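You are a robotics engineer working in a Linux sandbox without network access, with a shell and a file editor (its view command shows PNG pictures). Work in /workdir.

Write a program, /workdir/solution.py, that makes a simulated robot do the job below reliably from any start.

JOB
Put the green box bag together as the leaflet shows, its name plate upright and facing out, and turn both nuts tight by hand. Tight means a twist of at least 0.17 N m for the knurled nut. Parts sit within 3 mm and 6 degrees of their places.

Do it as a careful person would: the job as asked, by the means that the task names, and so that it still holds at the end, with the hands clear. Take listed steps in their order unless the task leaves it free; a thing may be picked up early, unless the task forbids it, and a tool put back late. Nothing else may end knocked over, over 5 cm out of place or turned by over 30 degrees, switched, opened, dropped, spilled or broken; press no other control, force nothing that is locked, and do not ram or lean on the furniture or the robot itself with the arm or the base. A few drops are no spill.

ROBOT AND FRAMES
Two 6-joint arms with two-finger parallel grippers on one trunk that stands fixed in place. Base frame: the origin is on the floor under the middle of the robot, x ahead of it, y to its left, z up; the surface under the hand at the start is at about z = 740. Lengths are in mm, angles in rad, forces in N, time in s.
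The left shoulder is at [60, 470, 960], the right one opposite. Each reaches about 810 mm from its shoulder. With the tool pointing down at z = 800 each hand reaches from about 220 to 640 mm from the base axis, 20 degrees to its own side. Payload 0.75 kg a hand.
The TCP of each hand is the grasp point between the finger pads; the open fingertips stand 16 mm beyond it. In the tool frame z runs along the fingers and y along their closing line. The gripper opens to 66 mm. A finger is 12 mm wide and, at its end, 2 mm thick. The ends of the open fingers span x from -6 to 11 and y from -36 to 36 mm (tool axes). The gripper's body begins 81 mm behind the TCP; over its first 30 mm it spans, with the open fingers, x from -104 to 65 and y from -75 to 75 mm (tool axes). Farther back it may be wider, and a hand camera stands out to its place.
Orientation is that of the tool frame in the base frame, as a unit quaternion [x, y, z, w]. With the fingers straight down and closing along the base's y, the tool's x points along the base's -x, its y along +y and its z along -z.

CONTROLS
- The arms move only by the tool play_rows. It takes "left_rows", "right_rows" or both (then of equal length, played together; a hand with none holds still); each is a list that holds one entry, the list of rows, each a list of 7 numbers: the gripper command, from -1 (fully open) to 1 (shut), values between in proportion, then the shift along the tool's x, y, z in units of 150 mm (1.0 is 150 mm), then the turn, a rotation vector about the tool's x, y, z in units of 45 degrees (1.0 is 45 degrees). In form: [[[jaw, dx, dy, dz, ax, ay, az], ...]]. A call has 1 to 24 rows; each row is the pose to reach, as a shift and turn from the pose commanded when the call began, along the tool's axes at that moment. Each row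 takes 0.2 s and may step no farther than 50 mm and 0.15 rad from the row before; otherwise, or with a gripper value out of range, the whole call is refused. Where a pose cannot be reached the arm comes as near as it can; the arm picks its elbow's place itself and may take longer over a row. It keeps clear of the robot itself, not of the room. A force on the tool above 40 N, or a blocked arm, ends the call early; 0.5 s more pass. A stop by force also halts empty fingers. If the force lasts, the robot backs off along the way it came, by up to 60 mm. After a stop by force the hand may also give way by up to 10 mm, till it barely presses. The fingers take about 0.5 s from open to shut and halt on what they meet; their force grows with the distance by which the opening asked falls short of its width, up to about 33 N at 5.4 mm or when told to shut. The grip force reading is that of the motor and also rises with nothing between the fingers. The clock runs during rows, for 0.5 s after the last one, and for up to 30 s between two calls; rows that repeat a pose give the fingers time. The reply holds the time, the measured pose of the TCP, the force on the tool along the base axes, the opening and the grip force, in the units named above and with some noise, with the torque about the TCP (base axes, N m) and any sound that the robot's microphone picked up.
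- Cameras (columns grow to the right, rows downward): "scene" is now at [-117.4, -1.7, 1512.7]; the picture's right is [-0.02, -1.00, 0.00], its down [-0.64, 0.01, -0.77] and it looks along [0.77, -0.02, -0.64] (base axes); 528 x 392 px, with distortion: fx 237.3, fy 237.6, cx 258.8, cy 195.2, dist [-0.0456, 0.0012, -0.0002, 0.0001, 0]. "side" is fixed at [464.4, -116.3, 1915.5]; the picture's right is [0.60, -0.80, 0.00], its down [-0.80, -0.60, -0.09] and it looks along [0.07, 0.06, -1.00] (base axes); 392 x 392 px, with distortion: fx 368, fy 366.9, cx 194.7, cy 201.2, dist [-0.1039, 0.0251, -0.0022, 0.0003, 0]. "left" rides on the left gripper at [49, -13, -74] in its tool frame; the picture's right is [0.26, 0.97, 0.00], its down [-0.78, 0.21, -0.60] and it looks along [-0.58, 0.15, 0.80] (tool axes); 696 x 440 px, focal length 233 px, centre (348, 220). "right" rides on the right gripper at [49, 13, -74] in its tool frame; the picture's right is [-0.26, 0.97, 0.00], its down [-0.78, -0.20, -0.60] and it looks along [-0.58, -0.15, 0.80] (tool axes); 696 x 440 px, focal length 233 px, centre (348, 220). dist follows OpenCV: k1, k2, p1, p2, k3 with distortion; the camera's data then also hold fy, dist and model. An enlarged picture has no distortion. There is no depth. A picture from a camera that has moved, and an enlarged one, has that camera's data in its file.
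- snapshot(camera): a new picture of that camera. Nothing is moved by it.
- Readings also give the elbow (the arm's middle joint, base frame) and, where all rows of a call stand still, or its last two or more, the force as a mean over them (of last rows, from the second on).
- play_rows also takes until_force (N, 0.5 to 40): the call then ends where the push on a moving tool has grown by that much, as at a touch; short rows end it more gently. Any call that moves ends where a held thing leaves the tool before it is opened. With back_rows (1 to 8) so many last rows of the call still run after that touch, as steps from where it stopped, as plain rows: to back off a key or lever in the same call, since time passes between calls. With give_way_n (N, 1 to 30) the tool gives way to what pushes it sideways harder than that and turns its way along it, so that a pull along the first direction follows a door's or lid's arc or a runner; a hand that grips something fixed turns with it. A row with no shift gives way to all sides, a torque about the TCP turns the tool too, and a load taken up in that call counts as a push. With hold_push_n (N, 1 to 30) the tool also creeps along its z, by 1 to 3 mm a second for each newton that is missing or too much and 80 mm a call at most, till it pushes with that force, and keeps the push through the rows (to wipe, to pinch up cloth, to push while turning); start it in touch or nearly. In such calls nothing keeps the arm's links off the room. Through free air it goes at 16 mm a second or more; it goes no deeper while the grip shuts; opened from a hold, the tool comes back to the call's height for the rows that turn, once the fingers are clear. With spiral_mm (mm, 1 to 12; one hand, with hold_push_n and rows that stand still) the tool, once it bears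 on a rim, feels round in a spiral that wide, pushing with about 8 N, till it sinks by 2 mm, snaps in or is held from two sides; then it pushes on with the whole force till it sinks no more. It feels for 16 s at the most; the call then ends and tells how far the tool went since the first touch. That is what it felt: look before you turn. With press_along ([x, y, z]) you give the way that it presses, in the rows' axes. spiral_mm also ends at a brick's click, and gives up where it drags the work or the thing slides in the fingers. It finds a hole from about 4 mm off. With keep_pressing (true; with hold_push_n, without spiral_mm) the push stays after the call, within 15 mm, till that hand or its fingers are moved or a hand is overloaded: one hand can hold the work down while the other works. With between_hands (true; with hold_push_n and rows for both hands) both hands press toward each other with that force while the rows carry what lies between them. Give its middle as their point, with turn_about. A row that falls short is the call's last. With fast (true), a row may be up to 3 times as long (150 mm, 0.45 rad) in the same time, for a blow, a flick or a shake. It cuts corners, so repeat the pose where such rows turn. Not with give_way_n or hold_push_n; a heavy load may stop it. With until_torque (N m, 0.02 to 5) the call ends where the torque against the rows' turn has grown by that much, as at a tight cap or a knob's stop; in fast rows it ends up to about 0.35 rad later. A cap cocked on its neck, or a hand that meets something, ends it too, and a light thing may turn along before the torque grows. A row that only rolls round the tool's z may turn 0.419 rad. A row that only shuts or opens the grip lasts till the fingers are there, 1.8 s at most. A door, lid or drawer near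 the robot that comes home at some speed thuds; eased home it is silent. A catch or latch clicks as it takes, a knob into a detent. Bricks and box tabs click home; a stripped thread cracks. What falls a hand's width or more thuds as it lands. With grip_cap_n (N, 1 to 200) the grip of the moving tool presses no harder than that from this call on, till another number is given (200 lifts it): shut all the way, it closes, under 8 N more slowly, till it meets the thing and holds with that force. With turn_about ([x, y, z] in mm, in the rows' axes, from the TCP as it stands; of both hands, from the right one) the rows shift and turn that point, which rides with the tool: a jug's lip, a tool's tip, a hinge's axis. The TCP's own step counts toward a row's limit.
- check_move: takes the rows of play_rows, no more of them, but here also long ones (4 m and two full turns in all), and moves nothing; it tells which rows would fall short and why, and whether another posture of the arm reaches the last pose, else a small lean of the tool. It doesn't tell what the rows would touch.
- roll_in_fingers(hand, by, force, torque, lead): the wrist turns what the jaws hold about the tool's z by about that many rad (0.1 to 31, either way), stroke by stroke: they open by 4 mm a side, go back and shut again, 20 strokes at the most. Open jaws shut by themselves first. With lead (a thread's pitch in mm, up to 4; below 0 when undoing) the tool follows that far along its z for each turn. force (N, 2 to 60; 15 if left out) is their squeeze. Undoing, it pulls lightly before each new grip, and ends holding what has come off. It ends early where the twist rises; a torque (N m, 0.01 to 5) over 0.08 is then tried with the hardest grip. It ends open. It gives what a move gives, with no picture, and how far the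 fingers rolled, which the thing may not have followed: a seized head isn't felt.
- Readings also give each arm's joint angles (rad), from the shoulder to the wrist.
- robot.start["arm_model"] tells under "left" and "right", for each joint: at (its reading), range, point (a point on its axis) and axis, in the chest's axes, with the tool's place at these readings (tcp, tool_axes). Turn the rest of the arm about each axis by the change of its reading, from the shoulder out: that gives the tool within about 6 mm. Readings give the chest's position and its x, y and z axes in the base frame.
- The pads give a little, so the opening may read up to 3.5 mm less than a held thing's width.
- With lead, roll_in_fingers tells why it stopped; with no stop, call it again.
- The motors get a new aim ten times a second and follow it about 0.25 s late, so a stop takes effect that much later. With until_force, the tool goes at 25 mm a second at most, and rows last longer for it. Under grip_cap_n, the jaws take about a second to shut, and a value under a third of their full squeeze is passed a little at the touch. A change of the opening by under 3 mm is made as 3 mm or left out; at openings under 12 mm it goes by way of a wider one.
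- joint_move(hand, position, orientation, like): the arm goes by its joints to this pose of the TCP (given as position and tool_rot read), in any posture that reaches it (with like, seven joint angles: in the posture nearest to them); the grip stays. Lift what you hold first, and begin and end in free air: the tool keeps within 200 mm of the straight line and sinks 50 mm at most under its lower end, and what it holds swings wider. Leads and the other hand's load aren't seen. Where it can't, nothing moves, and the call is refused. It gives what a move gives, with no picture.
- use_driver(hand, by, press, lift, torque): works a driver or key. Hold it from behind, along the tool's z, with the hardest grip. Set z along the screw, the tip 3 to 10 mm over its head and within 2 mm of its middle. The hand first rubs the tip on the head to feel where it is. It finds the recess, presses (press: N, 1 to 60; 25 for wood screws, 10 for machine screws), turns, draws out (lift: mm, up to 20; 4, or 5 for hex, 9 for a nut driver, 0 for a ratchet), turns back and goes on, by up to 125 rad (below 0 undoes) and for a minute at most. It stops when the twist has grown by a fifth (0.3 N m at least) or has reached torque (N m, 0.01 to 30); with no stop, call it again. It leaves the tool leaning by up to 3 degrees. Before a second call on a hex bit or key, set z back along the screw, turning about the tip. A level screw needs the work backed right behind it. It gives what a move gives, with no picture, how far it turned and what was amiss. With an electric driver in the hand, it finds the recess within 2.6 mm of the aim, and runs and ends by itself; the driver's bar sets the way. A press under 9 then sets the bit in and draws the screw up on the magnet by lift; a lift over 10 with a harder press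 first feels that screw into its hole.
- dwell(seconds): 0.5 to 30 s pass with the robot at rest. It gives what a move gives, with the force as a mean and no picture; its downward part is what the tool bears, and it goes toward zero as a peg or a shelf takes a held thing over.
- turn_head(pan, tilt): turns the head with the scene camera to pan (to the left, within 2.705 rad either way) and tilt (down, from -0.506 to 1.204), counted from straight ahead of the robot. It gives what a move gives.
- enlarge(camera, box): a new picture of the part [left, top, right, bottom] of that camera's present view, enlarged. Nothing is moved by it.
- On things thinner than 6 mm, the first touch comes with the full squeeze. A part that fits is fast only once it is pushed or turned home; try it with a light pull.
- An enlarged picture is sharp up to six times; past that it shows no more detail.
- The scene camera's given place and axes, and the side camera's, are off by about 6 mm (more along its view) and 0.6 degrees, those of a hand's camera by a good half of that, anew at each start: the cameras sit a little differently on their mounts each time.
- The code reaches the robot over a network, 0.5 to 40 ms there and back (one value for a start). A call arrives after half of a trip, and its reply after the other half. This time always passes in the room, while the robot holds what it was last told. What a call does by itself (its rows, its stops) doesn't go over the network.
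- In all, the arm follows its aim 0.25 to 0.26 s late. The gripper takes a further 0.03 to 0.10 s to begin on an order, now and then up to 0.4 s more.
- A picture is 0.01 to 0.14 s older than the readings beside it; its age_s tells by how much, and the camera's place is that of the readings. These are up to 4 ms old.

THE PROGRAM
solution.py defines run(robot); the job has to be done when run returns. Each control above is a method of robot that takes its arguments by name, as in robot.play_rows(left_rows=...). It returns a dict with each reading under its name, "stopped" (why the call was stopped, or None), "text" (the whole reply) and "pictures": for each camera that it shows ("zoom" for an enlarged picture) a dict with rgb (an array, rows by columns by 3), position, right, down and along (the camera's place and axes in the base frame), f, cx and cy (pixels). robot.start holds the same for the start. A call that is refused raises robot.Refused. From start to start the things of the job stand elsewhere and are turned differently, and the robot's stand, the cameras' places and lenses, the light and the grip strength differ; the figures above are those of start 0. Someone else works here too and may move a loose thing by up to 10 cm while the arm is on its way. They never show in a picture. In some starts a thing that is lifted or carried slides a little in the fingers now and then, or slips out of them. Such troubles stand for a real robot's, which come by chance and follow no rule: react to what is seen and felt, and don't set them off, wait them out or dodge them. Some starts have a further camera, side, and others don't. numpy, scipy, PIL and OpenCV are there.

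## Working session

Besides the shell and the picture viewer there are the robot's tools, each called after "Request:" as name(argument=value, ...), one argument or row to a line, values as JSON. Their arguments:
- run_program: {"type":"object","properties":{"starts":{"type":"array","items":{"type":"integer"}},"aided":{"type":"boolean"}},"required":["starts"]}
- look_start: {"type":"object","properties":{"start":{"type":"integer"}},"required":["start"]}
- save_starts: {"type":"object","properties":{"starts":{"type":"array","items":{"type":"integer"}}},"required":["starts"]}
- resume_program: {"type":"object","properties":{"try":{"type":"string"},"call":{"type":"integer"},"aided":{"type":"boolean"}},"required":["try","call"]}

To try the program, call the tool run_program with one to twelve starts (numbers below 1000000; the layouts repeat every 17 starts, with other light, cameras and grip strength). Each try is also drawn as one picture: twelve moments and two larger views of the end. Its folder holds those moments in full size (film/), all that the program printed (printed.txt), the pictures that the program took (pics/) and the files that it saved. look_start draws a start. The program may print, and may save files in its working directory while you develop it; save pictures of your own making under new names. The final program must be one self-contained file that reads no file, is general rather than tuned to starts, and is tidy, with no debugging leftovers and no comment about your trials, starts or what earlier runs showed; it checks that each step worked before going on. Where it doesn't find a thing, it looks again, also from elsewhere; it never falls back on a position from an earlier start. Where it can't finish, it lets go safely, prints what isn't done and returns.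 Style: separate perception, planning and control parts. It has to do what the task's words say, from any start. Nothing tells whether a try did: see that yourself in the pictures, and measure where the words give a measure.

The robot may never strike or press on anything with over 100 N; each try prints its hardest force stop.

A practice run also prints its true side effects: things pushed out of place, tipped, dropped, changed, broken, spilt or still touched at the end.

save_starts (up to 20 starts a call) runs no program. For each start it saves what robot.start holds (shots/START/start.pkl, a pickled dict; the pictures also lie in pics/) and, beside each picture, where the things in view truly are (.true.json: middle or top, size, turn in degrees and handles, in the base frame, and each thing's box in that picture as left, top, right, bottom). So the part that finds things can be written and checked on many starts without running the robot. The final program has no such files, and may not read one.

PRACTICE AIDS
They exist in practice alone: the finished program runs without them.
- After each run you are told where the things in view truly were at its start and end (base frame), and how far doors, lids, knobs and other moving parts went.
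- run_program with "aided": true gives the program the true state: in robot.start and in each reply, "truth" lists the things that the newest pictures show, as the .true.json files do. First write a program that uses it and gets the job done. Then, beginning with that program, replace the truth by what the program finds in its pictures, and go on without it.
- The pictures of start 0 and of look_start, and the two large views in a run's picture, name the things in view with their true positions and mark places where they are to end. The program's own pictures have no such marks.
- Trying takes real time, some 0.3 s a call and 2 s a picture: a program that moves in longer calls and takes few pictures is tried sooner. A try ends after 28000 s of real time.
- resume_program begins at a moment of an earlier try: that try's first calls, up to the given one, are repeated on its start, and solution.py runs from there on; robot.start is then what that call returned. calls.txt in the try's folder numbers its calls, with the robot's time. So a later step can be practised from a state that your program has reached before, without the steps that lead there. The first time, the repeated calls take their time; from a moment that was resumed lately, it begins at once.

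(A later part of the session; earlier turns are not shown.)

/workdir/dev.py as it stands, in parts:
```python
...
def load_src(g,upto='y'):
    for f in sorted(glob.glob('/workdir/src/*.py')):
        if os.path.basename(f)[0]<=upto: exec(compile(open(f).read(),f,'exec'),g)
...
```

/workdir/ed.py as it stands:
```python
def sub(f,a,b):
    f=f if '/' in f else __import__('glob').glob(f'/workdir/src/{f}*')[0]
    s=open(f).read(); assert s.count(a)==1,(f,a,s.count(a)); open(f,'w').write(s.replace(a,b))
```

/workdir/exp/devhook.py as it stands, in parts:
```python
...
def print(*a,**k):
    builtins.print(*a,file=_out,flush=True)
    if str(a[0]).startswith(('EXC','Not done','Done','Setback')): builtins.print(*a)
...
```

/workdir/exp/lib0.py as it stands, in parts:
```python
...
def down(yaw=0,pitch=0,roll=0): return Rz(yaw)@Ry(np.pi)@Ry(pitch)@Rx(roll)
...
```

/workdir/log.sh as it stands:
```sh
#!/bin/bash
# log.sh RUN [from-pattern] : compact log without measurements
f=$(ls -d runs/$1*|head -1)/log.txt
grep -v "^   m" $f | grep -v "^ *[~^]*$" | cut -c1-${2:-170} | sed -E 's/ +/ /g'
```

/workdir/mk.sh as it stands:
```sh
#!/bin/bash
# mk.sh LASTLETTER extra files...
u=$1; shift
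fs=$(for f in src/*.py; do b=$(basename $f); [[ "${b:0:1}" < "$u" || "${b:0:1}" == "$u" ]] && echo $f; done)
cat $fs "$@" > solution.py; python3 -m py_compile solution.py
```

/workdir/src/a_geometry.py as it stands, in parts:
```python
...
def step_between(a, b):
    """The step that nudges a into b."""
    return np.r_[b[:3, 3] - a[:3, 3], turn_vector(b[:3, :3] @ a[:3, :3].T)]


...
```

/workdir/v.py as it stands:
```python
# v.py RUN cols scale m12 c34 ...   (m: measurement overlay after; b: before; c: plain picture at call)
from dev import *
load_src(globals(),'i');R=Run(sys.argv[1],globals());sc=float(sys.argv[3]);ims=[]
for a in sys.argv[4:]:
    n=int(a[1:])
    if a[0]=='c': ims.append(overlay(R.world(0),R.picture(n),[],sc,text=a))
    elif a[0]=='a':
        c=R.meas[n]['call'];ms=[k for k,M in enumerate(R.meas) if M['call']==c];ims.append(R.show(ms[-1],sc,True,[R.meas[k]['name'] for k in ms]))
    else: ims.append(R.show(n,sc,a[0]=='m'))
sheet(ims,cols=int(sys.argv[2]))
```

```bash
cd /workdir && cat t28.py; python3 t28.py 038_start24 355 364 right; awk '/identify c348/,/STOP 361/' runs/038_start24/log.txt | cut -c1-150; python3 v.py 038_start24 2 1.0 c356 c359
```

```text
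from dev import *
load_src(globals(),'m')
def show(run,a,b,hand,text=False):
    d=pickle.load(open(rundir(run)+'/dev.pkl','rb'));P={p['call']:p for p in d['play']}
    for k in range(a,b+1):
        n,args,r=d['log'][k]
        if n!='play_rows': continue
        p=P.get(k);print(k,p and p['by'],'gap',r[hand+'_finger_gap'],'F',r[hand+'_ft_force'],'pos',r[hand+'_position'],*(('cmd',forward(hand,p['commands'][-1])[:3,3].round(),p['commands'][-1],'q-c',((p['q']-p['commands'][-1])*1000).round()) if p else ()))
        if text: print('    ',[l[:260] for l in r['text'].split('\n') if any(w in l for w in('short','reach','limit','clear','stopp'))])
if __name__=='__main__': show(sys.argv[1],int(sys.argv[2]),int(sys.argv[3]),sys.argv[4],len(sys.argv)>5)
355 settle gap 39.1 F [-1.6, -0.7, 1.8] pos [426.4, -127.3, 758.9] cmd [ 427. -124.  764.] [ 0.78  0.79  1.37 -0.07  0.98 -0.84] q-c [-1.  9.  2. -8.  3.  5.]
356 settle gap 39.1 F [-0.5, 0.3, 1.0] pos [427.4, -126.9, 761.2] cmd [ 428. -123.  765.] [ 0.78  0.78  1.37 -0.07  0.98 -0.85] q-c [-3.  5.  5. -4. -1. -8.]
358 follow gap 38.4 F [-6.0, -6.1, 7.5] pos [426.8, -127.2, 754.3] cmd [ 430. -121.  758.] [ 0.78  0.8   1.36 -0.07  0.96 -0.84] q-c [-5.  1. 12. -0. 10.  4.]
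359 follow gap 37.7 F [-8.5, -8.0, 11.1] pos [427.3, -126.9, 754.2] cmd [ 430. -121.  756.] [ 0.78  0.81  1.36 -0.08  0.96 -0.86] q-c [-5. -2. 11.  2. 14. 16.]
360 follow gap 40.1 F [-3.3, -5.1, 14.6] pos [428.8, -126.2, 754.0] cmd [ 430. -120.  754.] [ 0.78  0.81  1.36 -0.08  0.95 -0.86] q-c [-5. -4. 10. -3. 12.  1.]
361 shut gap 28.9 F [-0.6, -0.8, 6.2] pos [426.1, -124.9, 754.3] cmd [ 430. -120.  754.] [ 0.78  0.81  1.36 -0.08  0.95 -0.86] q-c [-2. -6. 11.  4. 16.  4.]
362 pause gap 29.2 F [-1.2, -0.1, 3.7] pos [426.0, -124.9, 754.3] cmd [ 200. -620. 1050.] [-0.82 -0.51  2.09  0.    1.57 -0.52] q-c [ 1.  4.  5. -3.  1.  2.]
363 pause gap 40.8 F [0.0, 0.4, 1.7] pos [425.6, -124.7, 754.4] cmd [ 426. -125.  754.] [ 0.78  0.8   1.37 -0.07  0.97 -0.86] q-c [ 1. -1.  1.  0.  0. -5.]
364 None gap 41.1 F [3.0, -0.4, 1.6] pos [428.9, -485.2, 1098.9]
 identify c348-348 3s rim True [ 389. -135.  740.] tilt 0 yaw 91 unread {'divider 1', 'divider 2'} m2.27 e0.97 t0 | m2.27 e0.97 t0
   m232 c352 right f321 rim 0.94 0.3 -0.9 0.6 0.0 0.1 0.0
 settle c353-356 0s True miss [0.49 0.04] sag [-0. 20.  7. -3.  0.  1.]
   m233 c357 right f311 rim 0.94 0.1 0.0 0.3 0.1 0.1 -0.0
  STOP 361 play_rows stopped in row 1 (right hand): the force on the tool passed its limit at 40 N (the readings are from after the stop); the command
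```

View /workdir/pics/m.png

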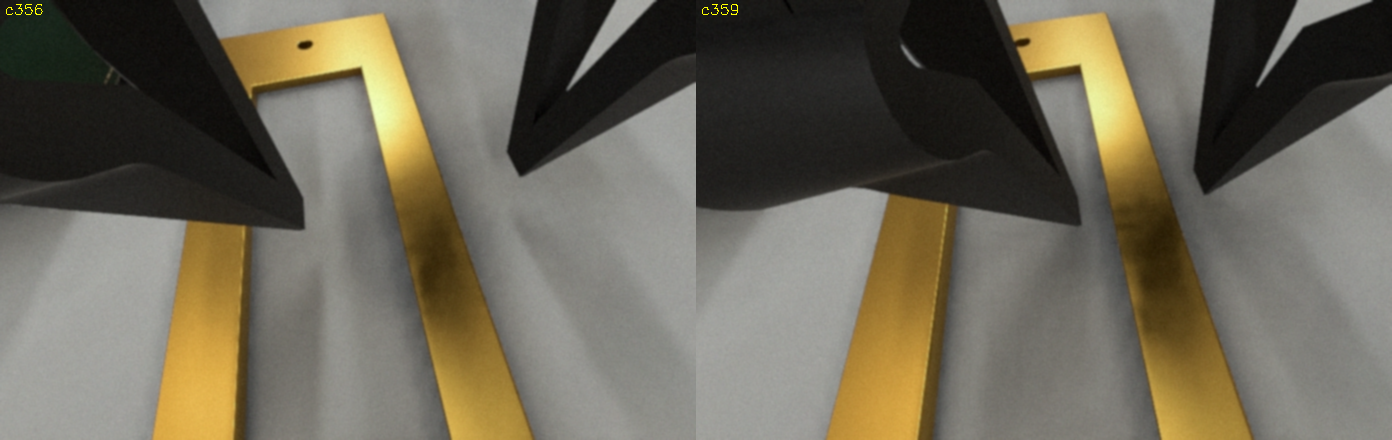

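```bash
cd /workdir && cat > t35.py <<'E'
from dev import *
load_src(globals(),'m')
rows=[]
for run in sorted(glob.glob('runs/03[2478]_*')):
    d=pickle.load(open(run+'/dev.pkl','rb'));P=d['play']
    for i,p in enumerate(P):
        if p['by']=='shut' and P[i-1]['by']=='follow':
            n=1
            while P[i-1-n]['by']=='follow': n+=1
            h=p['hand'];F=[d['log'][P[j]['call']][2][h+'_ft_force'][2] for j in range(i-n,i+1)]
            z=d['log'][p['call']][2][h+'_position'][2]
            rows.append((max(F),run[5:],p['call'],n,F,z))
rows.sort(key=lambda r:-r[0])
print(len(rows),np.percentile([r[4][0] for r in rows],[5,25,50,75,90,95,99]))
for r in rows[:28]: print(r[1:])
E
python3 t35.py; sed -n 1,141p src/i_planning.py
```

```text
430 [ 0.2   0.8   1.2   1.6   2.1   6.34 12.44]
('034_start9', 476, 3, [19.7, 26.5, 32.4, 21.6], 755.3)
('034_start9', 622, 3, [8.4, 21.0, 27.3, 23.0], 755.4)
('034_start0', 589, 3, [12.6, 20.6, 24.5, 15.6], 756.1)
('034_start13', 443, 3, [8.7, 14.5, 21.9, 17.2], 756.8)
('034_start13', 718, 3, [12.5, 16.2, 20.4, 16.4], 755.2)
('034_start9', 536, 3, [10.8, 15.2, 20.2, 14.3], 754.4)
('034_start13', 497, 3, [12.3, 16.3, 18.0, 19.0], 755.5)
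('038_start21', 1085, 3, [8.7, 13.7, 17.8, 16.3], 871.5)
('038_start21', 693, 3, [14.8, 15.5, 12.1, 17.6], 870.3)
('038_start21', 1016, 3, [8.8, 12.4, 17.5, 14.1], 871.6)
('038_start21', 1196, 3, [5.9, 11.0, 16.6, 15.3], 871.6)
('034_start13', 388, 3, [12.6, 12.2, 14.4, 16.3], 756.7)
('038_start21', 1156, 3, [10.9, 13.7, 15.5, 15.9], 871.5)
('038_start21', 986, 3, [11.3, 12.3, 15.3, 12.7], 871.8)
('034_start0', 526, 3, [10.7, 14.1, 15.2, 14.0], 756.6)
('038_start21', 1048, 3, [9.1, 11.2, 15.0, 13.0], 871.5)
('034_start9', 422, 3, [7.8, 11.5, 12.6, 14.9], 755.4)
('038_start21', 1124, 3, [7.5, 9.8, 14.8, 11.9], 871.9)
('038_start24', 361, 3, [7.5, 11.1, 14.6, 6.2], 754.3)
('038_start24', 384, 3, [7.7, 11.1, 14.6, 13.2], 754.1)
('034_start0', 473, 3, [10.4, 12.3, 10.0, 10.3], 758.5)
('038_start23', 734, 1, [1.1, 12.1], 888.0)
('034_start9', 366, 3, [6.7, 7.7, 9.7, 11.2], 756.3)
('034_start10', 746, 1, [2.9, 11.0], 756.3)
('034_start11', 784, 1, [1.0, 10.6], 759.3)
('038_start25', 616, 1, [1.5, 10.4], 761.9)
('032_start1', 279, 1, [0.7, 10.3], 833.7)
('032_start2', 159, 1, [1.0, 10.1], 826.3)


# =============================================================================
# Planning: keeping clear of things
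# =============================================================================

CLEARANCE = 24.0
BACK_OF_TABLE = np.array([(780, y, z) for y in range(-350, 351, 10) for z in range(740, 1001, 20)], float)


class Surroundings:
    """What one arm must keep clear of, as points."""

    def __init__(self, world, hand, leave_out=(), other_rolls=(0.0,)):
        self.world, self.hand = world, hand
        self.held = [(kind_of(name).shape, world.relative(hand, name)) for name in world.riding_on(hand)]
        bodies = world.bodies([name for name in world.things()
                               if name not in leave_out and name not in world.riding_on(hand)])
        tool = world.place(other(hand))
        bodies += arm_bodies(other(hand), world.joints[other(hand)], tool)[1:] + finger_bodies(tool, WIDEST)
        bodies += [(HAND_BODY, tool @ pose(axes=rot_z(roll))) for roll in other_rolls]
        self.things = np.vstack([apply(place, shape.cloud) for shape, place in bodies] + [BACK_OF_TABLE])
        self.solids = [(shape, inverse(place)) for shape, place in bodies]

    def _distance(self, bodies, points, within):
        for shape, place in bodies:
            middle, radius = apply(place, (shape.low + shape.high) / 2), norm(shape.high - shape.low) / 2
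            near = points[(np.abs(points - middle) < radius + within).all(1)]
            within = shape.distance(apply(inverse(place), near), within)
        return within

    def finger_room(self, tool, gap):
        return self._distance(finger_bodies(tool, gap), self.things, 30.0)

    def cuts_in(self, points):
        """Whether any of the points is well inside a thing, or below the table."""
        return points[:, 2].min() < TABLE - 1.5 or any(
            shape.distance(apply(back, points), -1.0) < -1 for shape, back in self.solids
            if norm(apply(back, points[0]) - shape.middle) < norm(shape.high - shape.middle) + 90)

    def body_room(self, tool, q):
        """Room round the hand's body and the forearm; the robot's base plate asks for more than things do."""
        bodies = arm_bodies(self.hand, q, tool)[:2]
        corners = apply(tool, HAND_BODY.points)
        over_plate = np.maximum(corners[:, 0] - BASE_PLATE.high[0], corners[:, 2] - BASE_PLATE.high[2]).min()
        return min(self._distance(bodies, self.things, 40.0), corners[:, 2].min() - TABLE, over_plate - 5)

    def load_room(self, tool):
        return self._distance([(shape, tool @ local) for shape, local in self.held], self.things, 40.0)

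    def cost(self, tool, gap, finger_room=2.0):
        """What speaks against having the tool here; infinite if it can't be."""
        q = self.world.joints_for(self.hand, tool)
        in_joints = room_in_joints(q)
        if in_joints < 0 or apply(tool, HAND_BODY.points)[:, 2].min() < TABLE + 7:
            return np.inf
        fingers = self.finger_room(tool, gap)
        body = self.body_room(tool, q) if fingers >= finger_room else 0
        if body < 7 or self.cuts_in(apply(tool, fingertips(gap))):
            return np.inf
        return 6 * max(0.25 - in_joints, 0) + max(25 - body, 0) / 8 + max(6 - fingers, 0) / 8 + 0.05 * abs(q[5])

    def reaches(self, tool):
        return room_in_joints(self.world.joints_for(self.hand, tool)) >= 0

    def _raised(self, tool, by):
        """Joint angles for the tool raised, and drawn in or out as far as its reach asks."""
        inward = unit((SHOULDER[self.hand] - tool[:3, 3] + TOOL_LENGTH * tool[:3, 2]) * [1, 1, 0])
        choices = (self.world.joints_for(self.hand, pose(by * UP + way * inward) @ tool)
                   for way in (0, *range(8, 160, 8), *range(-15, -150, -15)))
        return next((q for q in choices if room_in_joints(q) >= 0), None)

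    def _room(self, tool, q, gap):
        """The least room round the hand and its load."""
        points = np.vstack([apply(tool @ local, shape.points) for shape, local in self.held]
                           + [tool[None, :3, 3] + 16 * tool[:3, 2]])
        over_plate = np.maximum(points[:, 0] - BASE_PLATE.high[0], points[:, 2] - BASE_PLATE.high[2]).min()
        return min(self.finger_room(tool, gap), self.body_room(tool, q), self.load_room(tool), over_plate,
                   points[:, 2].min() - TABLE)

    def _tightness(self, path, gap):
        """By how much (mm) a path comes closer to things than it should; near its ends it may be as close as they."""
        joints = np.vstack([np.linspace(a, b, int(np.abs(b - a).max() / 0.05) + 2) for a, b in zip(path, path[1:])])
        tools = [self.world.tool_at(self.hand, q) for q in joints]
        room = np.array([self._room(tool, q, gap) for tool, q in zip(tools, joints)])
        wanted = np.full(len(room), CLEARANCE)
        for end in (0, -1):
            way = np.array([norm((tool[:3, 3] - tools[end][:3, 3])[:2]) for tool in tools])
            wanted = np.minimum(wanted, min(room[end], CLEARANCE) - 4 + 0.5 * way)
        return (wanted - room).max()

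    def _lowest(self, tool, gap):
        """How low the tool can come straight down from a pose."""
        while self.reaches(raised(tool, -8)):
            spare = self._room(tool, self.world.joints_for(self.hand, tool), gap) - CLEARANCE - 2
            if spare < 2:
                break
            tool = raised(tool, -spare)
        return tool[2, 3]

    def _lowered(self, up, down, gap):
        """The way between two upright legs, as low as things allow."""
        tools = [self.world.tool_at(self.hand, q)
                 for q in np.linspace(up[-1], down[0], int(np.abs(down[0] - up[-1]).max() / 0.04) + 2)]
        way = np.r_[0, np.cumsum([max(norm(s[:3]), 120 * norm(s[3:])) for s in map(step_between, tools, tools[1:])])]
        legs = [[(q, self.world.tool_at(self.hand, q)[2, 3]) for q in leg] for leg in (up, down)]
        lowest = np.array([self._lowest(tool, gap) for tool in tools])
        lowest[[0, -1]] = np.maximum(lowest[[0, -1]], (legs[0][0][1], legs[1][-1][1]))
        levels = (lowest - 2 * np.maximum(np.abs(way - way[:, None]) - 15, 0)).max(1)
        return ([q for q, z in legs[0] if z <= levels[0]]
                + [self.world.joints_for(self.hand, raised(tool, min(z - tool[2, 3], 0))) for tool, z in zip(tools, levels)]
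                + [q for q, z in legs[1] if z <= levels[-1]])

    def way_out(self, gap):
        """Joint angles that lead up from where the tool is, until the hand and its load are clear of things."""
        tool, path = self.world.place(self.hand), [self.world.joints[self.hand]]
        for q in (self._raised(tool, by) for by in range(10, 200, 10)):
            if q is None:
                break
            path.append(q)
            if self._room(self.world.tool_at(self.hand, q), q, gap) >= CLEARANCE:
                break
        return path

    def route(self, goal, gap):
        """Joint angles that lead to a pose: straight up, over everything, and straight down. A load is kept as
        low as things allow, so that a fall does little harm."""
        ends = (self.world.place(self.hand), self.world.joints[self.hand]), (goal, self.world.joints_for(self.hand, goal))
        best = np.inf, None, None
        for level in max(tool[2, 3] for tool, _ in ends) + np.arange(0, 260, 30):
            legs = [[q] + [self._raised(tool, by) for by in np.linspace(0, level - tool[2, 3], 6)[1:]] for tool, q in ends]
            up, down = ([q for q in leg if q is not None] for leg in (legs[0], legs[1][::-1]))
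            best = min(best, (self._tightness(up + down, gap), up, down), key=lambda way: way[0])
            if best[0] <= 0:
                break
        tightness, up, down = best
        if self.held:
            low = self._lowered(up, down, gap)
            if self._tightness(low, gap) <= max(tightness, 0) + 3:
                return low
        return up + down
```

```bash
cd /workdir && PYTHONPATH=. python3 - <<'E'
from ed import sub
sub('k','''        """Goes straight to a pose, and makes up for it where the joints stop a little short."""''',
'''        """Goes straight to a pose, and makes up for it where the joints stop a little short without a touch."""''')
sub('k','''            if 1.2 < step_between(self.tool, goal)[:3] @ along < 6:''','''            if 1.2 < step_between(self.tool, goal)[:3] @ along < 6 and self.push < 4.5:''')
sub('k','''    @property
    def twist(self):''','''    @property
    def push(self):
        """The force with which the tool bears down."""
        return self.link.last[self.hand + "_ft_force"][2]

    @property
    def twist(self):''')
sub('k','''            push = self.link.last[self.hand + "_ft_force"][2]
            if push > force''','''            if self.push > force''')
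E
./mk.sh m exp/devhook.py && echo ok; for s in 22 26; do ./log.sh 038_start$s 200 | grep -v "settle\|_sinks_to\|review_table\|SOUND\|likely_spots\|_take_anew" | grep -B2 -A6 "Setback" | cut -c1-160; done;  grep -h "_turn_firmly\|== tighten" runs/038_start2[2-7]/log.txt | sed -E 's/.*gap [0-9.]+ //; s/== tighten.*/--/' | awk '{n=NF; s=""; for(i=(n>8?n-7:1);i<=n;i++) s=s" "$i; printf "%s%s", s, ($1=="--"?"\n":" |")}'
```

```text
ok
 height_in_bag c454-455 0s washer 2 -0.2
== fit c420-455 4s ('washer 2',) t=934 clock 801.4 [-0.51 0.04 -0.22 0.06 0.01 -0. ]
Setback: the left hand doesn't see the nut 1
 take c471-483 0s nut 1 left lean 0 gap 23.1 off [-0.08 -0.01 -2. 0.01 -0.1 -0.01]
== _seating c483-483 0s left lean 0 pinch [ 0. 0. 10.5] w25 cost 0.1 goal [0. 0. slip 2.0 0.1
 _takes c487-496 0s True height 5.3
 move_by c496-497 0s [0. 0. 3.] [259.42 105.49 890.38] F [-0.8, -0.8, -7.5]
 STOP 544 play_rows stopped in row 16 (left hand): the torque grew by the amount asked; the commanded pose is now the measured one
== fit c467-551 9s ('nut 1',) t=1382 clock 1006.8 [-0.06 -0.11 0.92 0.12 0.04 -0. ]
== _seating c362-362 0s right lean 5 pinch [ 0. 0. 67.] w13.7 cost 0.0 goal [0. 0. slip 0.9 0.9
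 STOP 363 play_rows stopped in row 6 (right hand): the held thing left the tool; the commanded pose is now the measured one
Setback: the right arm was stopped: stopped in row 6 (right hand): the held thing left the tool; the commanded pose is now the measured one
 height_in_bag c373-374 0s handle None
 identify c393-393 3s handle True [ 588. -386. 740.] tilt 0 yaw -160 unread {'divider 1', 'divider 2'} m2.13 e0.93 t0 | m2.13 e0.93 t0
 take c393-405 0s handle right lean 0 gap 13.3 off [-0.76 -0.76 -1.36 0.65 -0.17 -0.13]
== _seating c405-405 0s right lean 0 pinch [ 0. 0. 67.] w13.7 cost 0.0 goal [0. 0. slip 1.5 0.7
 _engage c408-424 1s True height 15.3
 height_in_bag c431-432 0s handle 1.9
 4 4 1 5 1 1 4 3 | 6 11 9 9 9 12 13 13 | 28 28 22 20 25 24 19 8 | 16 13 25 29 32 25 23 22 | 11 10 5 5 -2 17 31 40 | --
 22 25 24 21 26 20 18 16 | 23 27 25 25 25 18 20 17 | 21 16 16 16 14 15 13 10 | 22 28 23 25 26 22 21 17 | 23 21 16 21 20 30 30 18 | 17 14 9 9 11 14 12 16 | 26 30 26 26 25 25 28 18 | 21 22 29 27 29 27 24 35 | --
 4 1 1 5 1 17 6 5 | 5 6 3 10 12 6 14 10 | 18 11 19 15 12 25 28 35 | --
 0 21 28 33 34 | --
 4 3 4 2 2 4 6 9 | 6 8 11 8 10 13 13 10 | 0 9 21 38 | --
 0 23 24 26 25 21 22 15 | 0 19 27 22 23 20 29 15 | 0 36 | --
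 3 3 4 5 5 2 3 3 | 11 8 10 10 10 8 11 14 | 17 22 28 22 21 25 22 6 | 6 7 12 11 22 17 14 12 | 0 9 11 7 16 27 32 34 | --
 9 5 8 5 9 8 6 9 | 5 9 3 9 6 8 5 4 | 10 8 10 12 9 13 10 12 | 9 12 26 27 32 32 32 40 | --
 6 2 4 1 9 7 5 2 | 11 8 7 10 11 10 6 7 | 11 6 6 11 8 11 10 36 | --
 6 6 5 4 2 8 4 8 | 3 6 6 9 8 5 3 5 | 9 14 12 28 30 29 29 21 | 0 51 | --
 -1 4 1 4 6 9 8 6 | 7 10 9 6 12 8 29 36 | --
 3 8 7 11 7 3 8 13 | 23 21 25 16 20 21 16 12 | 0 26 19 23 24 16 | 0 40 | --
```

Request:
run_program(
  starts=[29,30,31,32,33,34,35,36,38,45],
)

```text
start 29: the program ran to its end; ended at 1530 s after 871 calls; force stops 0; side effects: none; picture: runs/039_start29/film.png
truly, at the start (base frame, mm): bag lining middle [593.0, 220.0, 788.0], turned 95.0 degrees; divider middle [442.0, 419.0, 791.0], turned -75.0 degrees; divider middle [459.0, 353.0, 791.0], turned -75.0 degrees; mirror panel middle [478.0, 283.0, 790.0], turned -75.0 degrees; name plate middle [495.0, 218.0, 762.0], turned -75.0 degrees; bag rim middle [459.0, -259.0, 757.0], turned -72.0 degrees; bag handle middle [641.0, -137.0, 776.0], turned -86.0 degrees; leather washer middle [294.0, -25.0, 744.0], turned -69.0 degrees; leather washer middle [621.0, 94.0, 744.0], turned -77.0 degrees; knurled nut middle [376.0, 138.0, 751.0], turned -100.0 degrees; knurled nut middle [374.0, 199.0, 751.0], turned -119.0 degrees; box bag middle [466.0, 50.0, 807.0], turned -90.0 degrees; rim rest middle [459.0, -259.0, 747.0], turned -72.0 degrees; panel holder middle [468.0, 320.0, 752.0], turned -75.0 degrees
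truly, at the end (base frame, mm): bag lining middle [264.0, 11.0, 797.0], turned -92.0 degrees; divider middle [266.0, 45.0, 798.0], turned -1.0 degrees; divider middle [263.0, -23.0, 798.0], turned -2.0 degrees; mirror panel middle [265.0, 11.0, 797.0], turned -92.0 degrees; name plate middle [226.0, 13.0, 825.0], turned -92.0 degrees; bag rim middle [265.0, 12.0, 847.0], turned -92.0 degrees; bag handle middle [264.0, 11.0, 886.0], turned -92.0 degrees; leather washer middle [268.0, 106.0, 860.0], turned -73.0 degrees; leather washer middle [260.0, -83.0, 860.0], turned -44.0 degrees; knurled nut middle [261.0, -83.0, 876.0], turned 172.0 degrees; knurled nut middle [268.0, 107.0, 876.0], turned -79.0 degrees
Done: the bag is put together, and both nuts are tight

start 30: the program ran to its end; ended at 1490 s after 872 calls; force stops 0; side effects: none; picture: runs/039_start30/film.png
truly, at the start (base frame, mm): bag lining middle [309.0, 310.0, 788.0], turned -3.0 degrees; divider middle [575.0, 312.0, 791.0], turned -70.0 degrees; divider middle [599.0, 248.0, 791.0], turned -70.0 degrees; mirror panel middle [624.0, 181.0, 790.0], turned -70.0 degrees; name plate middle [648.0, 117.0, 762.0], turned -70.0 degrees; bag rim middle [552.0, -357.0, 757.0], turned -87.0 degrees; bag handle middle [651.0, -321.0, 776.0], turned -87.0 degrees; leather washer middle [444.0, -82.0, 744.0], turned -18.0 degrees; leather washer middle [434.0, -185.0, 744.0], turned -55.0 degrees; knurled nut middle [453.0, 103.0, 751.0], turned -84.0 degrees; knurled nut middle [233.0, 137.0, 751.0], turned 117.0 degrees; box bag middle [516.0, -50.0, 807.0], turned -90.0 degrees; panel holder middle [611.0, 216.0, 752.0], turned -70.0 degrees; rim rest middle [552.0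, -357.0, 747.0], turned -87.0 degrees
truly, at the end (base frame, mm): bag lining middle [260.0, 12.0, 797.0], turned -98.0 degrees; divider middle [265.0, 46.0, 798.0], turned -9.0 degrees; divider middle [255.0, -22.0, 798.0], turned -9.0 degrees; mirror panel middle [261.0, 11.0, 797.0], turned -99.0 degrees; name plate middle [222.0, 18.0, 825.0], turned -98.0 degrees; bag rim middle [260.0, 14.0, 847.0], turned 82.0 degrees; bag handle middle [259.0, 13.0, 887.0], turned 82.0 degrees; leather washer middle [274.0, 107.0, 860.0], turned -55.0 degrees; leather washer middle [245.0, -81.0, 860.0], turned 119.0 degrees; knurled nut middle [274.0, 107.0, 876.0], turned -44.0 degrees; knurled nut middle [246.0, -81.0, 876.0], turned 38.0 degrees
Done: the bag is put together, and both nuts are tight

start 31: the program ran to its end; ended at 2596 s after 1384 calls; force stops 0; side effects: none; picture: runs/039_start31/film.png
truly, at the start (base frame, mm): bag lining middle [671.0, 134.0, 788.0], turned -54.0 degrees; divider middle [620.0, 475.0, 791.0], turned -101.0 degrees; divider middle [607.0, 408.0, 791.0], turned -101.0 degrees; mirror panel middle [593.0, 337.0, 790.0], turned -101.0 degrees; name plate middle [580.0, 271.0, 762.0], turned -101.0 degrees; bag rim middle [665.0, -121.0, 757.0], turned -71.0 degrees; bag handle middle [493.0, -237.0, 776.0], turned 59.0 degrees; leather washer middle [427.0, -32.0, 744.0], turned 15.0 degrees; leather washer middle [327.0, -136.0, 744.0], turned -129.0 degrees; knurled nut middle [365.0, 130.0, 751.0], turned 74.0 degrees; knurled nut middle [434.0, 414.0, 751.0], turned -30.0 degrees; box bag middle [516.0, 50.0, 807.0], turned -90.0 degrees; panel holder middle [600.0, 375.0, 752.0], turned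 -101.0 degrees
truly, at the end (base frame, mm): bag lining middle [256.0, -5.0, 796.0], turned -96.0 degrees; divider middle [260.0, 29.0, 798.0], turned -6.0 degrees; divider middle [253.0, -39.0, 798.0], turned -6.0 degrees; mirror panel middle [256.0, -5.0, 797.0], turned -96.0 degrees; name plate middle [219.0, -1.0, 825.0], turned -96.0 degrees; bag rim middle [256.0, -4.0, 847.0], turned 84.0 degrees; bag handle middle [256.0, -4.0, 886.0], turned 84.0 degrees; leather washer middle [247.0, -99.0, 860.0], turned 71.0 degrees; leather washer middle [266.0, 91.0, 860.0], turned -132.0 degrees; knurled nut middle [247.0, -99.0, 876.0], turned -98.0 degrees; knurled nut middle [266.0, 90.0, 875.0], turned -44.0 degrees
Setback: the left arm was stopped: stopped in row 8 (left hand): the held thing left the tool; the commanded pose is now the measured one
Setback: the left arm was stopped: stopped in row 5 (left hand): the held thing left the tool; the commanded pose is now the measured one
Setback: the plate isn't held the way that was planned
Setback: the plate isn't seen in its place
Setback: no hand gets at the plate
Setback: the left arm was stopped: stopped in row 14 (left hand): the held thing left the tool; the commanded pose is now the measured one
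Setback: the right arm was stopped: stopped in row 6 (right hand): the held thing left the tool; the commanded pose is now the measured one
Done: the bag is put together, and both nuts are tight

start 32: the program ran to its end; ended at 1585 s after 866 calls; force stops 0; side effects: none; picture: runs/039_start32/film.png
truly, at the start (base frame, mm): bag lining middle [662.0, 196.0, 788.0], turned -114.0 degrees; divider middle [522.0, 273.0, 791.0], turned -89.0 degrees; divider middle [523.0, 205.0, 791.0], turned -89.0 degrees; mirror panel middle [524.0, 133.0, 790.0], turned -89.0 degrees; name plate middle [525.0, 65.0, 762.0], turned -89.0 degrees; bag rim middle [527.0, -430.0, 757.0], turned -101.0 degrees; bag handle middle [719.0, -292.0, 776.0], turned 95.0 degrees; leather washer middle [415.0, -333.0, 744.0], turned 83.0 degrees; leather washer middle [622.0, -272.0, 744.0], turned 6.0 degrees; knurled nut middle [384.0, 9.0, 751.0], turned -146.0 degrees; knurled nut middle [447.0, 30.0, 751.0], turned 64.0 degrees; box bag middle [516.0, -150.0, 807.0], turned -90.0 degrees; panel holder middle [523.0, 171.0, 752.0], turned -89.0 degrees
truly, at the end (base frame, mm): bag lining middle [262.0, 9.0, 797.0], turned 87.0 degrees; divider middle [264.0, 43.0, 798.0], turned -2.0 degrees; divider middle [261.0, -26.0, 798.0], turned -3.0 degrees; mirror panel middle [262.0, 9.0, 797.0], turned -92.0 degrees; name plate middle [225.0, 10.0, 825.0], turned -93.0 degrees; bag rim middle [263.0, 10.0, 847.0], turned -93.0 degrees; bag handle middle [262.0, 9.0, 887.0], turned -93.0 degrees; leather washer middle [258.0, -86.0, 860.0], turned -86.0 degrees; leather washer middle [267.0, 104.0, 860.0], turned -27.0 degrees; knurled nut middle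 [258.0, -86.0, 876.0], turned 60.0 degrees; knurled nut middle [267.0, 104.0, 876.0], turned -64.0 degrees
Done: the bag is put together, and both nuts are tight

start 33: the program ran to its end; ended at 1812 s after 1055 calls; force stops 0; side effects: none; picture: runs/039_start33/film.png
truly, at the start (base frame, mm): bag lining middle [606.0, 202.0, 788.0], turned 175.0 degrees; divider middle [414.0, 399.0, 791.0], turned -75.0 degrees; divider middle [432.0, 334.0, 791.0], turned -75.0 degrees; mirror panel middle [451.0, 264.0, 790.0], turned -75.0 degrees; name plate middle [469.0, 199.0, 762.0], turned -75.0 degrees; bag rim middle [489.0, -264.0, 757.0], turned -97.0 degrees; bag handle middle [631.0, -225.0, 776.0], turned -76.0 degrees; leather washer middle [583.0, 71.0, 744.0], turned -107.0 degrees; leather washer middle [231.0, -323.0, 744.0], turned 149.0 degrees; knurled nut middle [224.0, 231.0, 751.0], turned -66.0 degrees; knurled nut middle [333.0, 264.0, 751.0], turned -82.0 degrees; box bag middle [466.0, 0.0, 807.0], turned -90.0 degrees; panel holder middle [441.0, 301.0, 752.0], turned -75.0 degrees; rim rest middle [489.0, -264.0, 747.0], turned -97.0 degrees
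truly, at the end (base frame, mm): bag lining middle [263.0, 3.0, 797.0], turned -91.0 degrees; divider middle [264.0, 37.0, 798.0], turned -1.0 degrees; divider middle [262.0, -31.0, 798.0], turned -1.0 degrees; mirror panel middle [263.0, 3.0, 797.0], turned -91.0 degrees; name plate middle [224.0, 3.0, 826.0], turned -91.0 degrees; bag rim middle [263.0, 4.0, 847.0], turned -91.0 degrees; bag handle middle [262.0, 3.0, 886.0], turned 89.0 degrees; leather washer middle [264.0, 98.0, 860.0], turned -166.0 degrees; leather washer middle [260.0, -92.0, 860.0], turned 66.0 degrees; knurled nut middle [260.0, -92.0, 876.0], turned 30.0 degrees; knurled nut middle [264.0, 98.0, 876.0], turned -99.0 degrees
Done: the bag is put together, and both nuts are tight

start 34: the program ran to its end; ended at 1704 s after 971 calls; force stops 0; side effects: none; picture: runs/039_start34/film.png
truly, at the start (base frame, mm): bag lining middle [601.0, 64.0, 788.0], turned 71.0 degrees; divider middle [478.0, 378.0, 791.0], turned -86.0 degrees; divider middle [483.0, 311.0, 791.0], turned -86.0 degrees; mirror panel middle [489.0, 239.0, 790.0], turned -86.0 degrees; name plate middle [494.0, 171.0, 762.0], turned -86.0 degrees; bag rim middle [503.0, -300.0, 757.0], turned -75.0 degrees; bag handle middle [678.0, -349.0, 776.0], turned 79.0 degrees; leather washer middle [564.0, -83.0, 744.0], turned -166.0 degrees; leather washer middle [387.0, -253.0, 744.0], turned 99.0 degrees; knurled nut middle [414.0, 168.0, 751.0], turned 87.0 degrees; knurled nut middle [387.0, 238.0, 751.0], turned 168.0 degrees; box bag middle [466.0, -50.0, 807.0], turned -90.0 degrees; panel holder middle [486.0, 277.0, 752.0], turned -86.0 degrees; rim rest middle [503.0, -300.0,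 747.0], turned -75.0 degrees
truly, at the end (base frame, mm): bag lining middle [252.0, -4.0, 797.0], turned -92.0 degrees; divider middle [254.0, 30.0, 798.0], turned -2.0 degrees; divider middle [251.0, -38.0, 798.0], turned -2.0 degrees; mirror panel middle [253.0, -4.0, 797.0], turned -92.0 degrees; name plate middle [214.0, -3.0, 826.0], turned -92.0 degrees; bag rim middle [253.0, -3.0, 847.0], turned 88.0 degrees; bag handle middle [252.0, -4.0, 886.0], turned -92.0 degrees; leather washer middle [255.0, 91.0, 860.0], turned 162.0 degrees; leather washer middle [249.0, -99.0, 860.0], turned -83.0 degrees; knurled nut middle [249.0, -99.0, 876.0], turned -128.0 degrees; knurled nut middle [255.0, 91.0, 876.0], turned 150.0 degrees
Done: the bag is put together, and both nuts are tight

start 35: the program ran to its end; ended at 1689 s after 958 calls; force stops 0; side effects: none; picture: runs/039_start35/film.png
truly, at the start (base frame, mm): bag lining middle [583.0, 115.0, 788.0], turned -83.0 degrees; divider middle [475.0, 372.0, 791.0], turned -100.0 degrees; divider middle [462.0, 305.0, 791.0], turned -100.0 degrees; mirror panel middle [449.0, 234.0, 790.0], turned -100.0 degrees; name plate middle [437.0, 167.0, 762.0], turned -100.0 degrees; bag rim middle [448.0, -338.0, 757.0], turned -90.0 degrees; bag handle middle [596.0, -384.0, 776.0], turned -54.0 degrees; leather washer middle [280.0, -220.0, 744.0], turned -94.0 degrees; leather washer middle [655.0, -175.0, 744.0], turned -83.0 degrees; knurled nut middle [329.0, 106.0, 751.0], turned -43.0 degrees; knurled nut middle [254.0, 134.0, 751.0], turned 4.0 degrees; box bag middle [466.0, -50.0, 807.0], turned -90.0 degrees; panel holder middle [456.0, 272.0, 752.0], turned -100.0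 degrees; rim rest middle [448.0, -338.0, 747.0], turned -90.0 degrees
truly, at the end (base frame, mm): bag lining middle [271.0, -20.0, 797.0], turned -92.0 degrees; divider middle [273.0, 14.0, 798.0], turned -2.0 degrees; divider middle [270.0, -54.0, 798.0], turned -2.0 degrees; mirror panel middle [272.0, -20.0, 797.0], turned -92.0 degrees; name plate middle [233.0, -18.0, 825.0], turned -93.0 degrees; bag rim middle [272.0, -19.0, 847.0], turned -93.0 degrees; bag handle middle [272.0, -19.0, 886.0], turned -93.0 degrees; leather washer middle [267.0, -114.0, 860.0], turned 145.0 degrees; leather washer middle [276.0, 76.0, 860.0], turned -89.0 degrees; knurled nut middle [276.0, 75.0, 875.0], turned -53.0 degrees; knurled nut middle [267.0, -115.0, 876.0], turned -51.0 degrees
Done: the bag is put together, and both nuts are tight

start 36: the program ran to its end; ended at 1690 s after 982 calls; force stops 0; side effects: none; picture: runs/039_start36/film.png
truly, at the start (base frame, mm): bag lining middle [588.0, 159.0, 788.0], turned 85.0 degrees; divider middle [457.0, 359.0, 791.0], turned -93.0 degrees; divider middle [454.0, 291.0, 791.0], turned -93.0 degrees; mirror panel middle [451.0, 219.0, 790.0], turned -93.0 degrees; name plate middle [448.0, 151.0, 762.0], turned -93.0 degrees; bag rim middle [414.0, -318.0, 757.0], turned -67.0 degrees; bag handle middle [654.0, -138.0, 776.0], turned 94.0 degrees; leather washer middle [533.0, -350.0, 744.0], turned -54.0 degrees; leather washer middle [620.0, -328.0, 744.0], turned 160.0 degrees; knurled nut middle [383.0, -4.0, 751.0], turned -18.0 degrees; knurled nut middle [343.0, 99.0, 751.0], turned -4.0 degrees; box bag middle [466.0, -50.0, 807.0], turned -90.0 degrees; rim rest middle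 [414.0, -318.0, 747.0], turned -67.0 degrees; panel holder middle [453.0, 257.0, 752.0], turned -93.0 degrees
truly, at the end (base frame, mm): bag lining middle [250.0, 4.0, 797.0], turned -93.0 degrees; divider middle [252.0, 38.0, 798.0], turned -2.0 degrees; divider middle [249.0, -30.0, 798.0], turned -3.0 degrees; mirror panel middle [251.0, 4.0, 797.0], turned -93.0 degrees; name plate middle [212.0, 6.0, 826.0], turned -93.0 degrees; bag rim middle [250.0, 5.0, 847.0], turned -93.0 degrees; bag handle middle [251.0, 4.0, 887.0], turned 87.0 degrees; leather washer middle [245.0, -91.0, 860.0], turned 126.0 degrees; leather washer middle [256.0, 100.0, 860.0], turned 155.0 degrees; knurled nut middle [255.0, 99.0, 876.0], turned -103.0 degrees; knurled nut middle [245.0, -90.0, 876.0], turned 33.0 degrees
Setback: the left hand doesn't see the lining
Done: the bag is put together, and both nuts are tight

start 38: the program ran to its end; ended at 1631 s after 866 calls; force stops 0; side effects: none; picture: runs/039_start38/film.png
truly, at the start (base frame, mm): bag lining middle [594.0, 210.0, 788.0], turned 16.0 degrees; divider middle [466.0, 395.0, 791.0], turned -98.0 degrees; divider middle [457.0, 327.0, 791.0], turned -98.0 degrees; mirror panel middle [447.0, 256.0, 790.0], turned -98.0 degrees; name plate middle [437.0, 189.0, 762.0], turned -98.0 degrees; bag rim middle [566.0, -291.0, 757.0], turned -75.0 degrees; bag handle middle [701.0, -203.0, 776.0], turned 84.0 degrees; leather washer middle [565.0, 55.0, 744.0], turned -76.0 degrees; leather washer middle [548.0, -98.0, 744.0], turned 128.0 degrees; knurled nut middle [261.0, 43.0, 751.0], turned 165.0 degrees; knurled nut middle [263.0, 230.0, 751.0], turned 172.0 degrees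; panel holder middle [452.0, 294.0, 752.0], turned -98.0 degrees; box bag middle [466.0, 0.0, 807.0], turned -90.0 degrees; rim rest middle [566.0, -291.0, 747.0], turned -75.0 degrees
truly, at the end (base frame, mm): bag lining middle [255.0, 2.0, 797.0], turned 89.0 degrees; divider middle [255.0, 36.0, 798.0], turned -1.0 degrees; divider middle [254.0, -32.0, 798.0], turned -1.0 degrees; mirror panel middle [255.0, 1.0, 797.0], turned -91.0 degrees; name plate middle [217.0, 3.0, 825.0], turned -91.0 degrees; bag rim middle [255.0, 3.0, 847.0], turned 89.0 degrees; bag handle middle [254.0, 2.0, 887.0], turned -91.0 degrees; leather washer middle [256.0, 97.0, 860.0], turned -136.0 degrees; leather washer middle [253.0, -92.0, 860.0], turned -171.0 degrees; knurled nut middle [253.0, -92.0, 876.0], turned 102.0 degrees; knurled nut middle [256.0, 98.0, 876.0], turned -38.0 degrees
Done: the bag is put together, and both nuts are tight

start 45: the program ran to its end; ended at 1600 s after 893 calls; force stops 0; side effects: none; picture: runs/039_start45/film.png
truly, at the start (base frame, mm): bag lining middle [684.0, 226.0, 788.0], turned -148.0 degrees; divider middle [513.0, 377.0, 791.0], turned -82.0 degrees; divider middle [522.0, 309.0, 791.0], turned -82.0 degrees; mirror panel middle [531.0, 238.0, 790.0], turned -82.0 degrees; name plate middle [540.0, 170.0, 762.0], turned -82.0 degrees; bag rim middle [540.0, -338.0, 757.0], turned -96.0 degrees; bag handle middle [710.0, -345.0, 776.0], turned -108.0 degrees; leather washer middle [655.0, -116.0, 744.0], turned 101.0 degrees; leather washer middle [288.0, -291.0, 744.0], turned -151.0 degrees; knurled nut middle [332.0, 84.0, 751.0], turned 61.0 degrees; knurled nut middle [324.0,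 281.0, 751.0], turned 122.0 degrees; box bag middle [516.0, -50.0, 807.0], turned -90.0 degrees
truly, at the end (base frame, mm): bag lining middle [269.0, 6.0, 797.0], turned 86.0 degrees; divider middle [271.0, 40.0, 798.0], turned -4.0 degrees; divider middle [266.0, -29.0, 798.0], turned -4.0 degrees; mirror panel middle [269.0, 5.0, 797.0], turned -94.0 degrees; name plate middle [231.0, 8.0, 825.0], turned -94.0 degrees; bag rim middle [269.0, 6.0, 847.0], turned 86.0 degrees; bag handle middle [268.0, 5.0, 886.0], turned 86.0 degrees; leather washer middle [275.0, 100.0, 860.0], turned 98.0 degrees; leather washer middle [262.0, -90.0, 860.0], turned -72.0 degrees; knurled nut middle [262.0, -89.0, 876.0], turned 60.0 degrees; knurled nut middle [275.0, 100.0, 875.0], turned 109.0 degrees
Done: the bag is put together, and both nuts are tight
```

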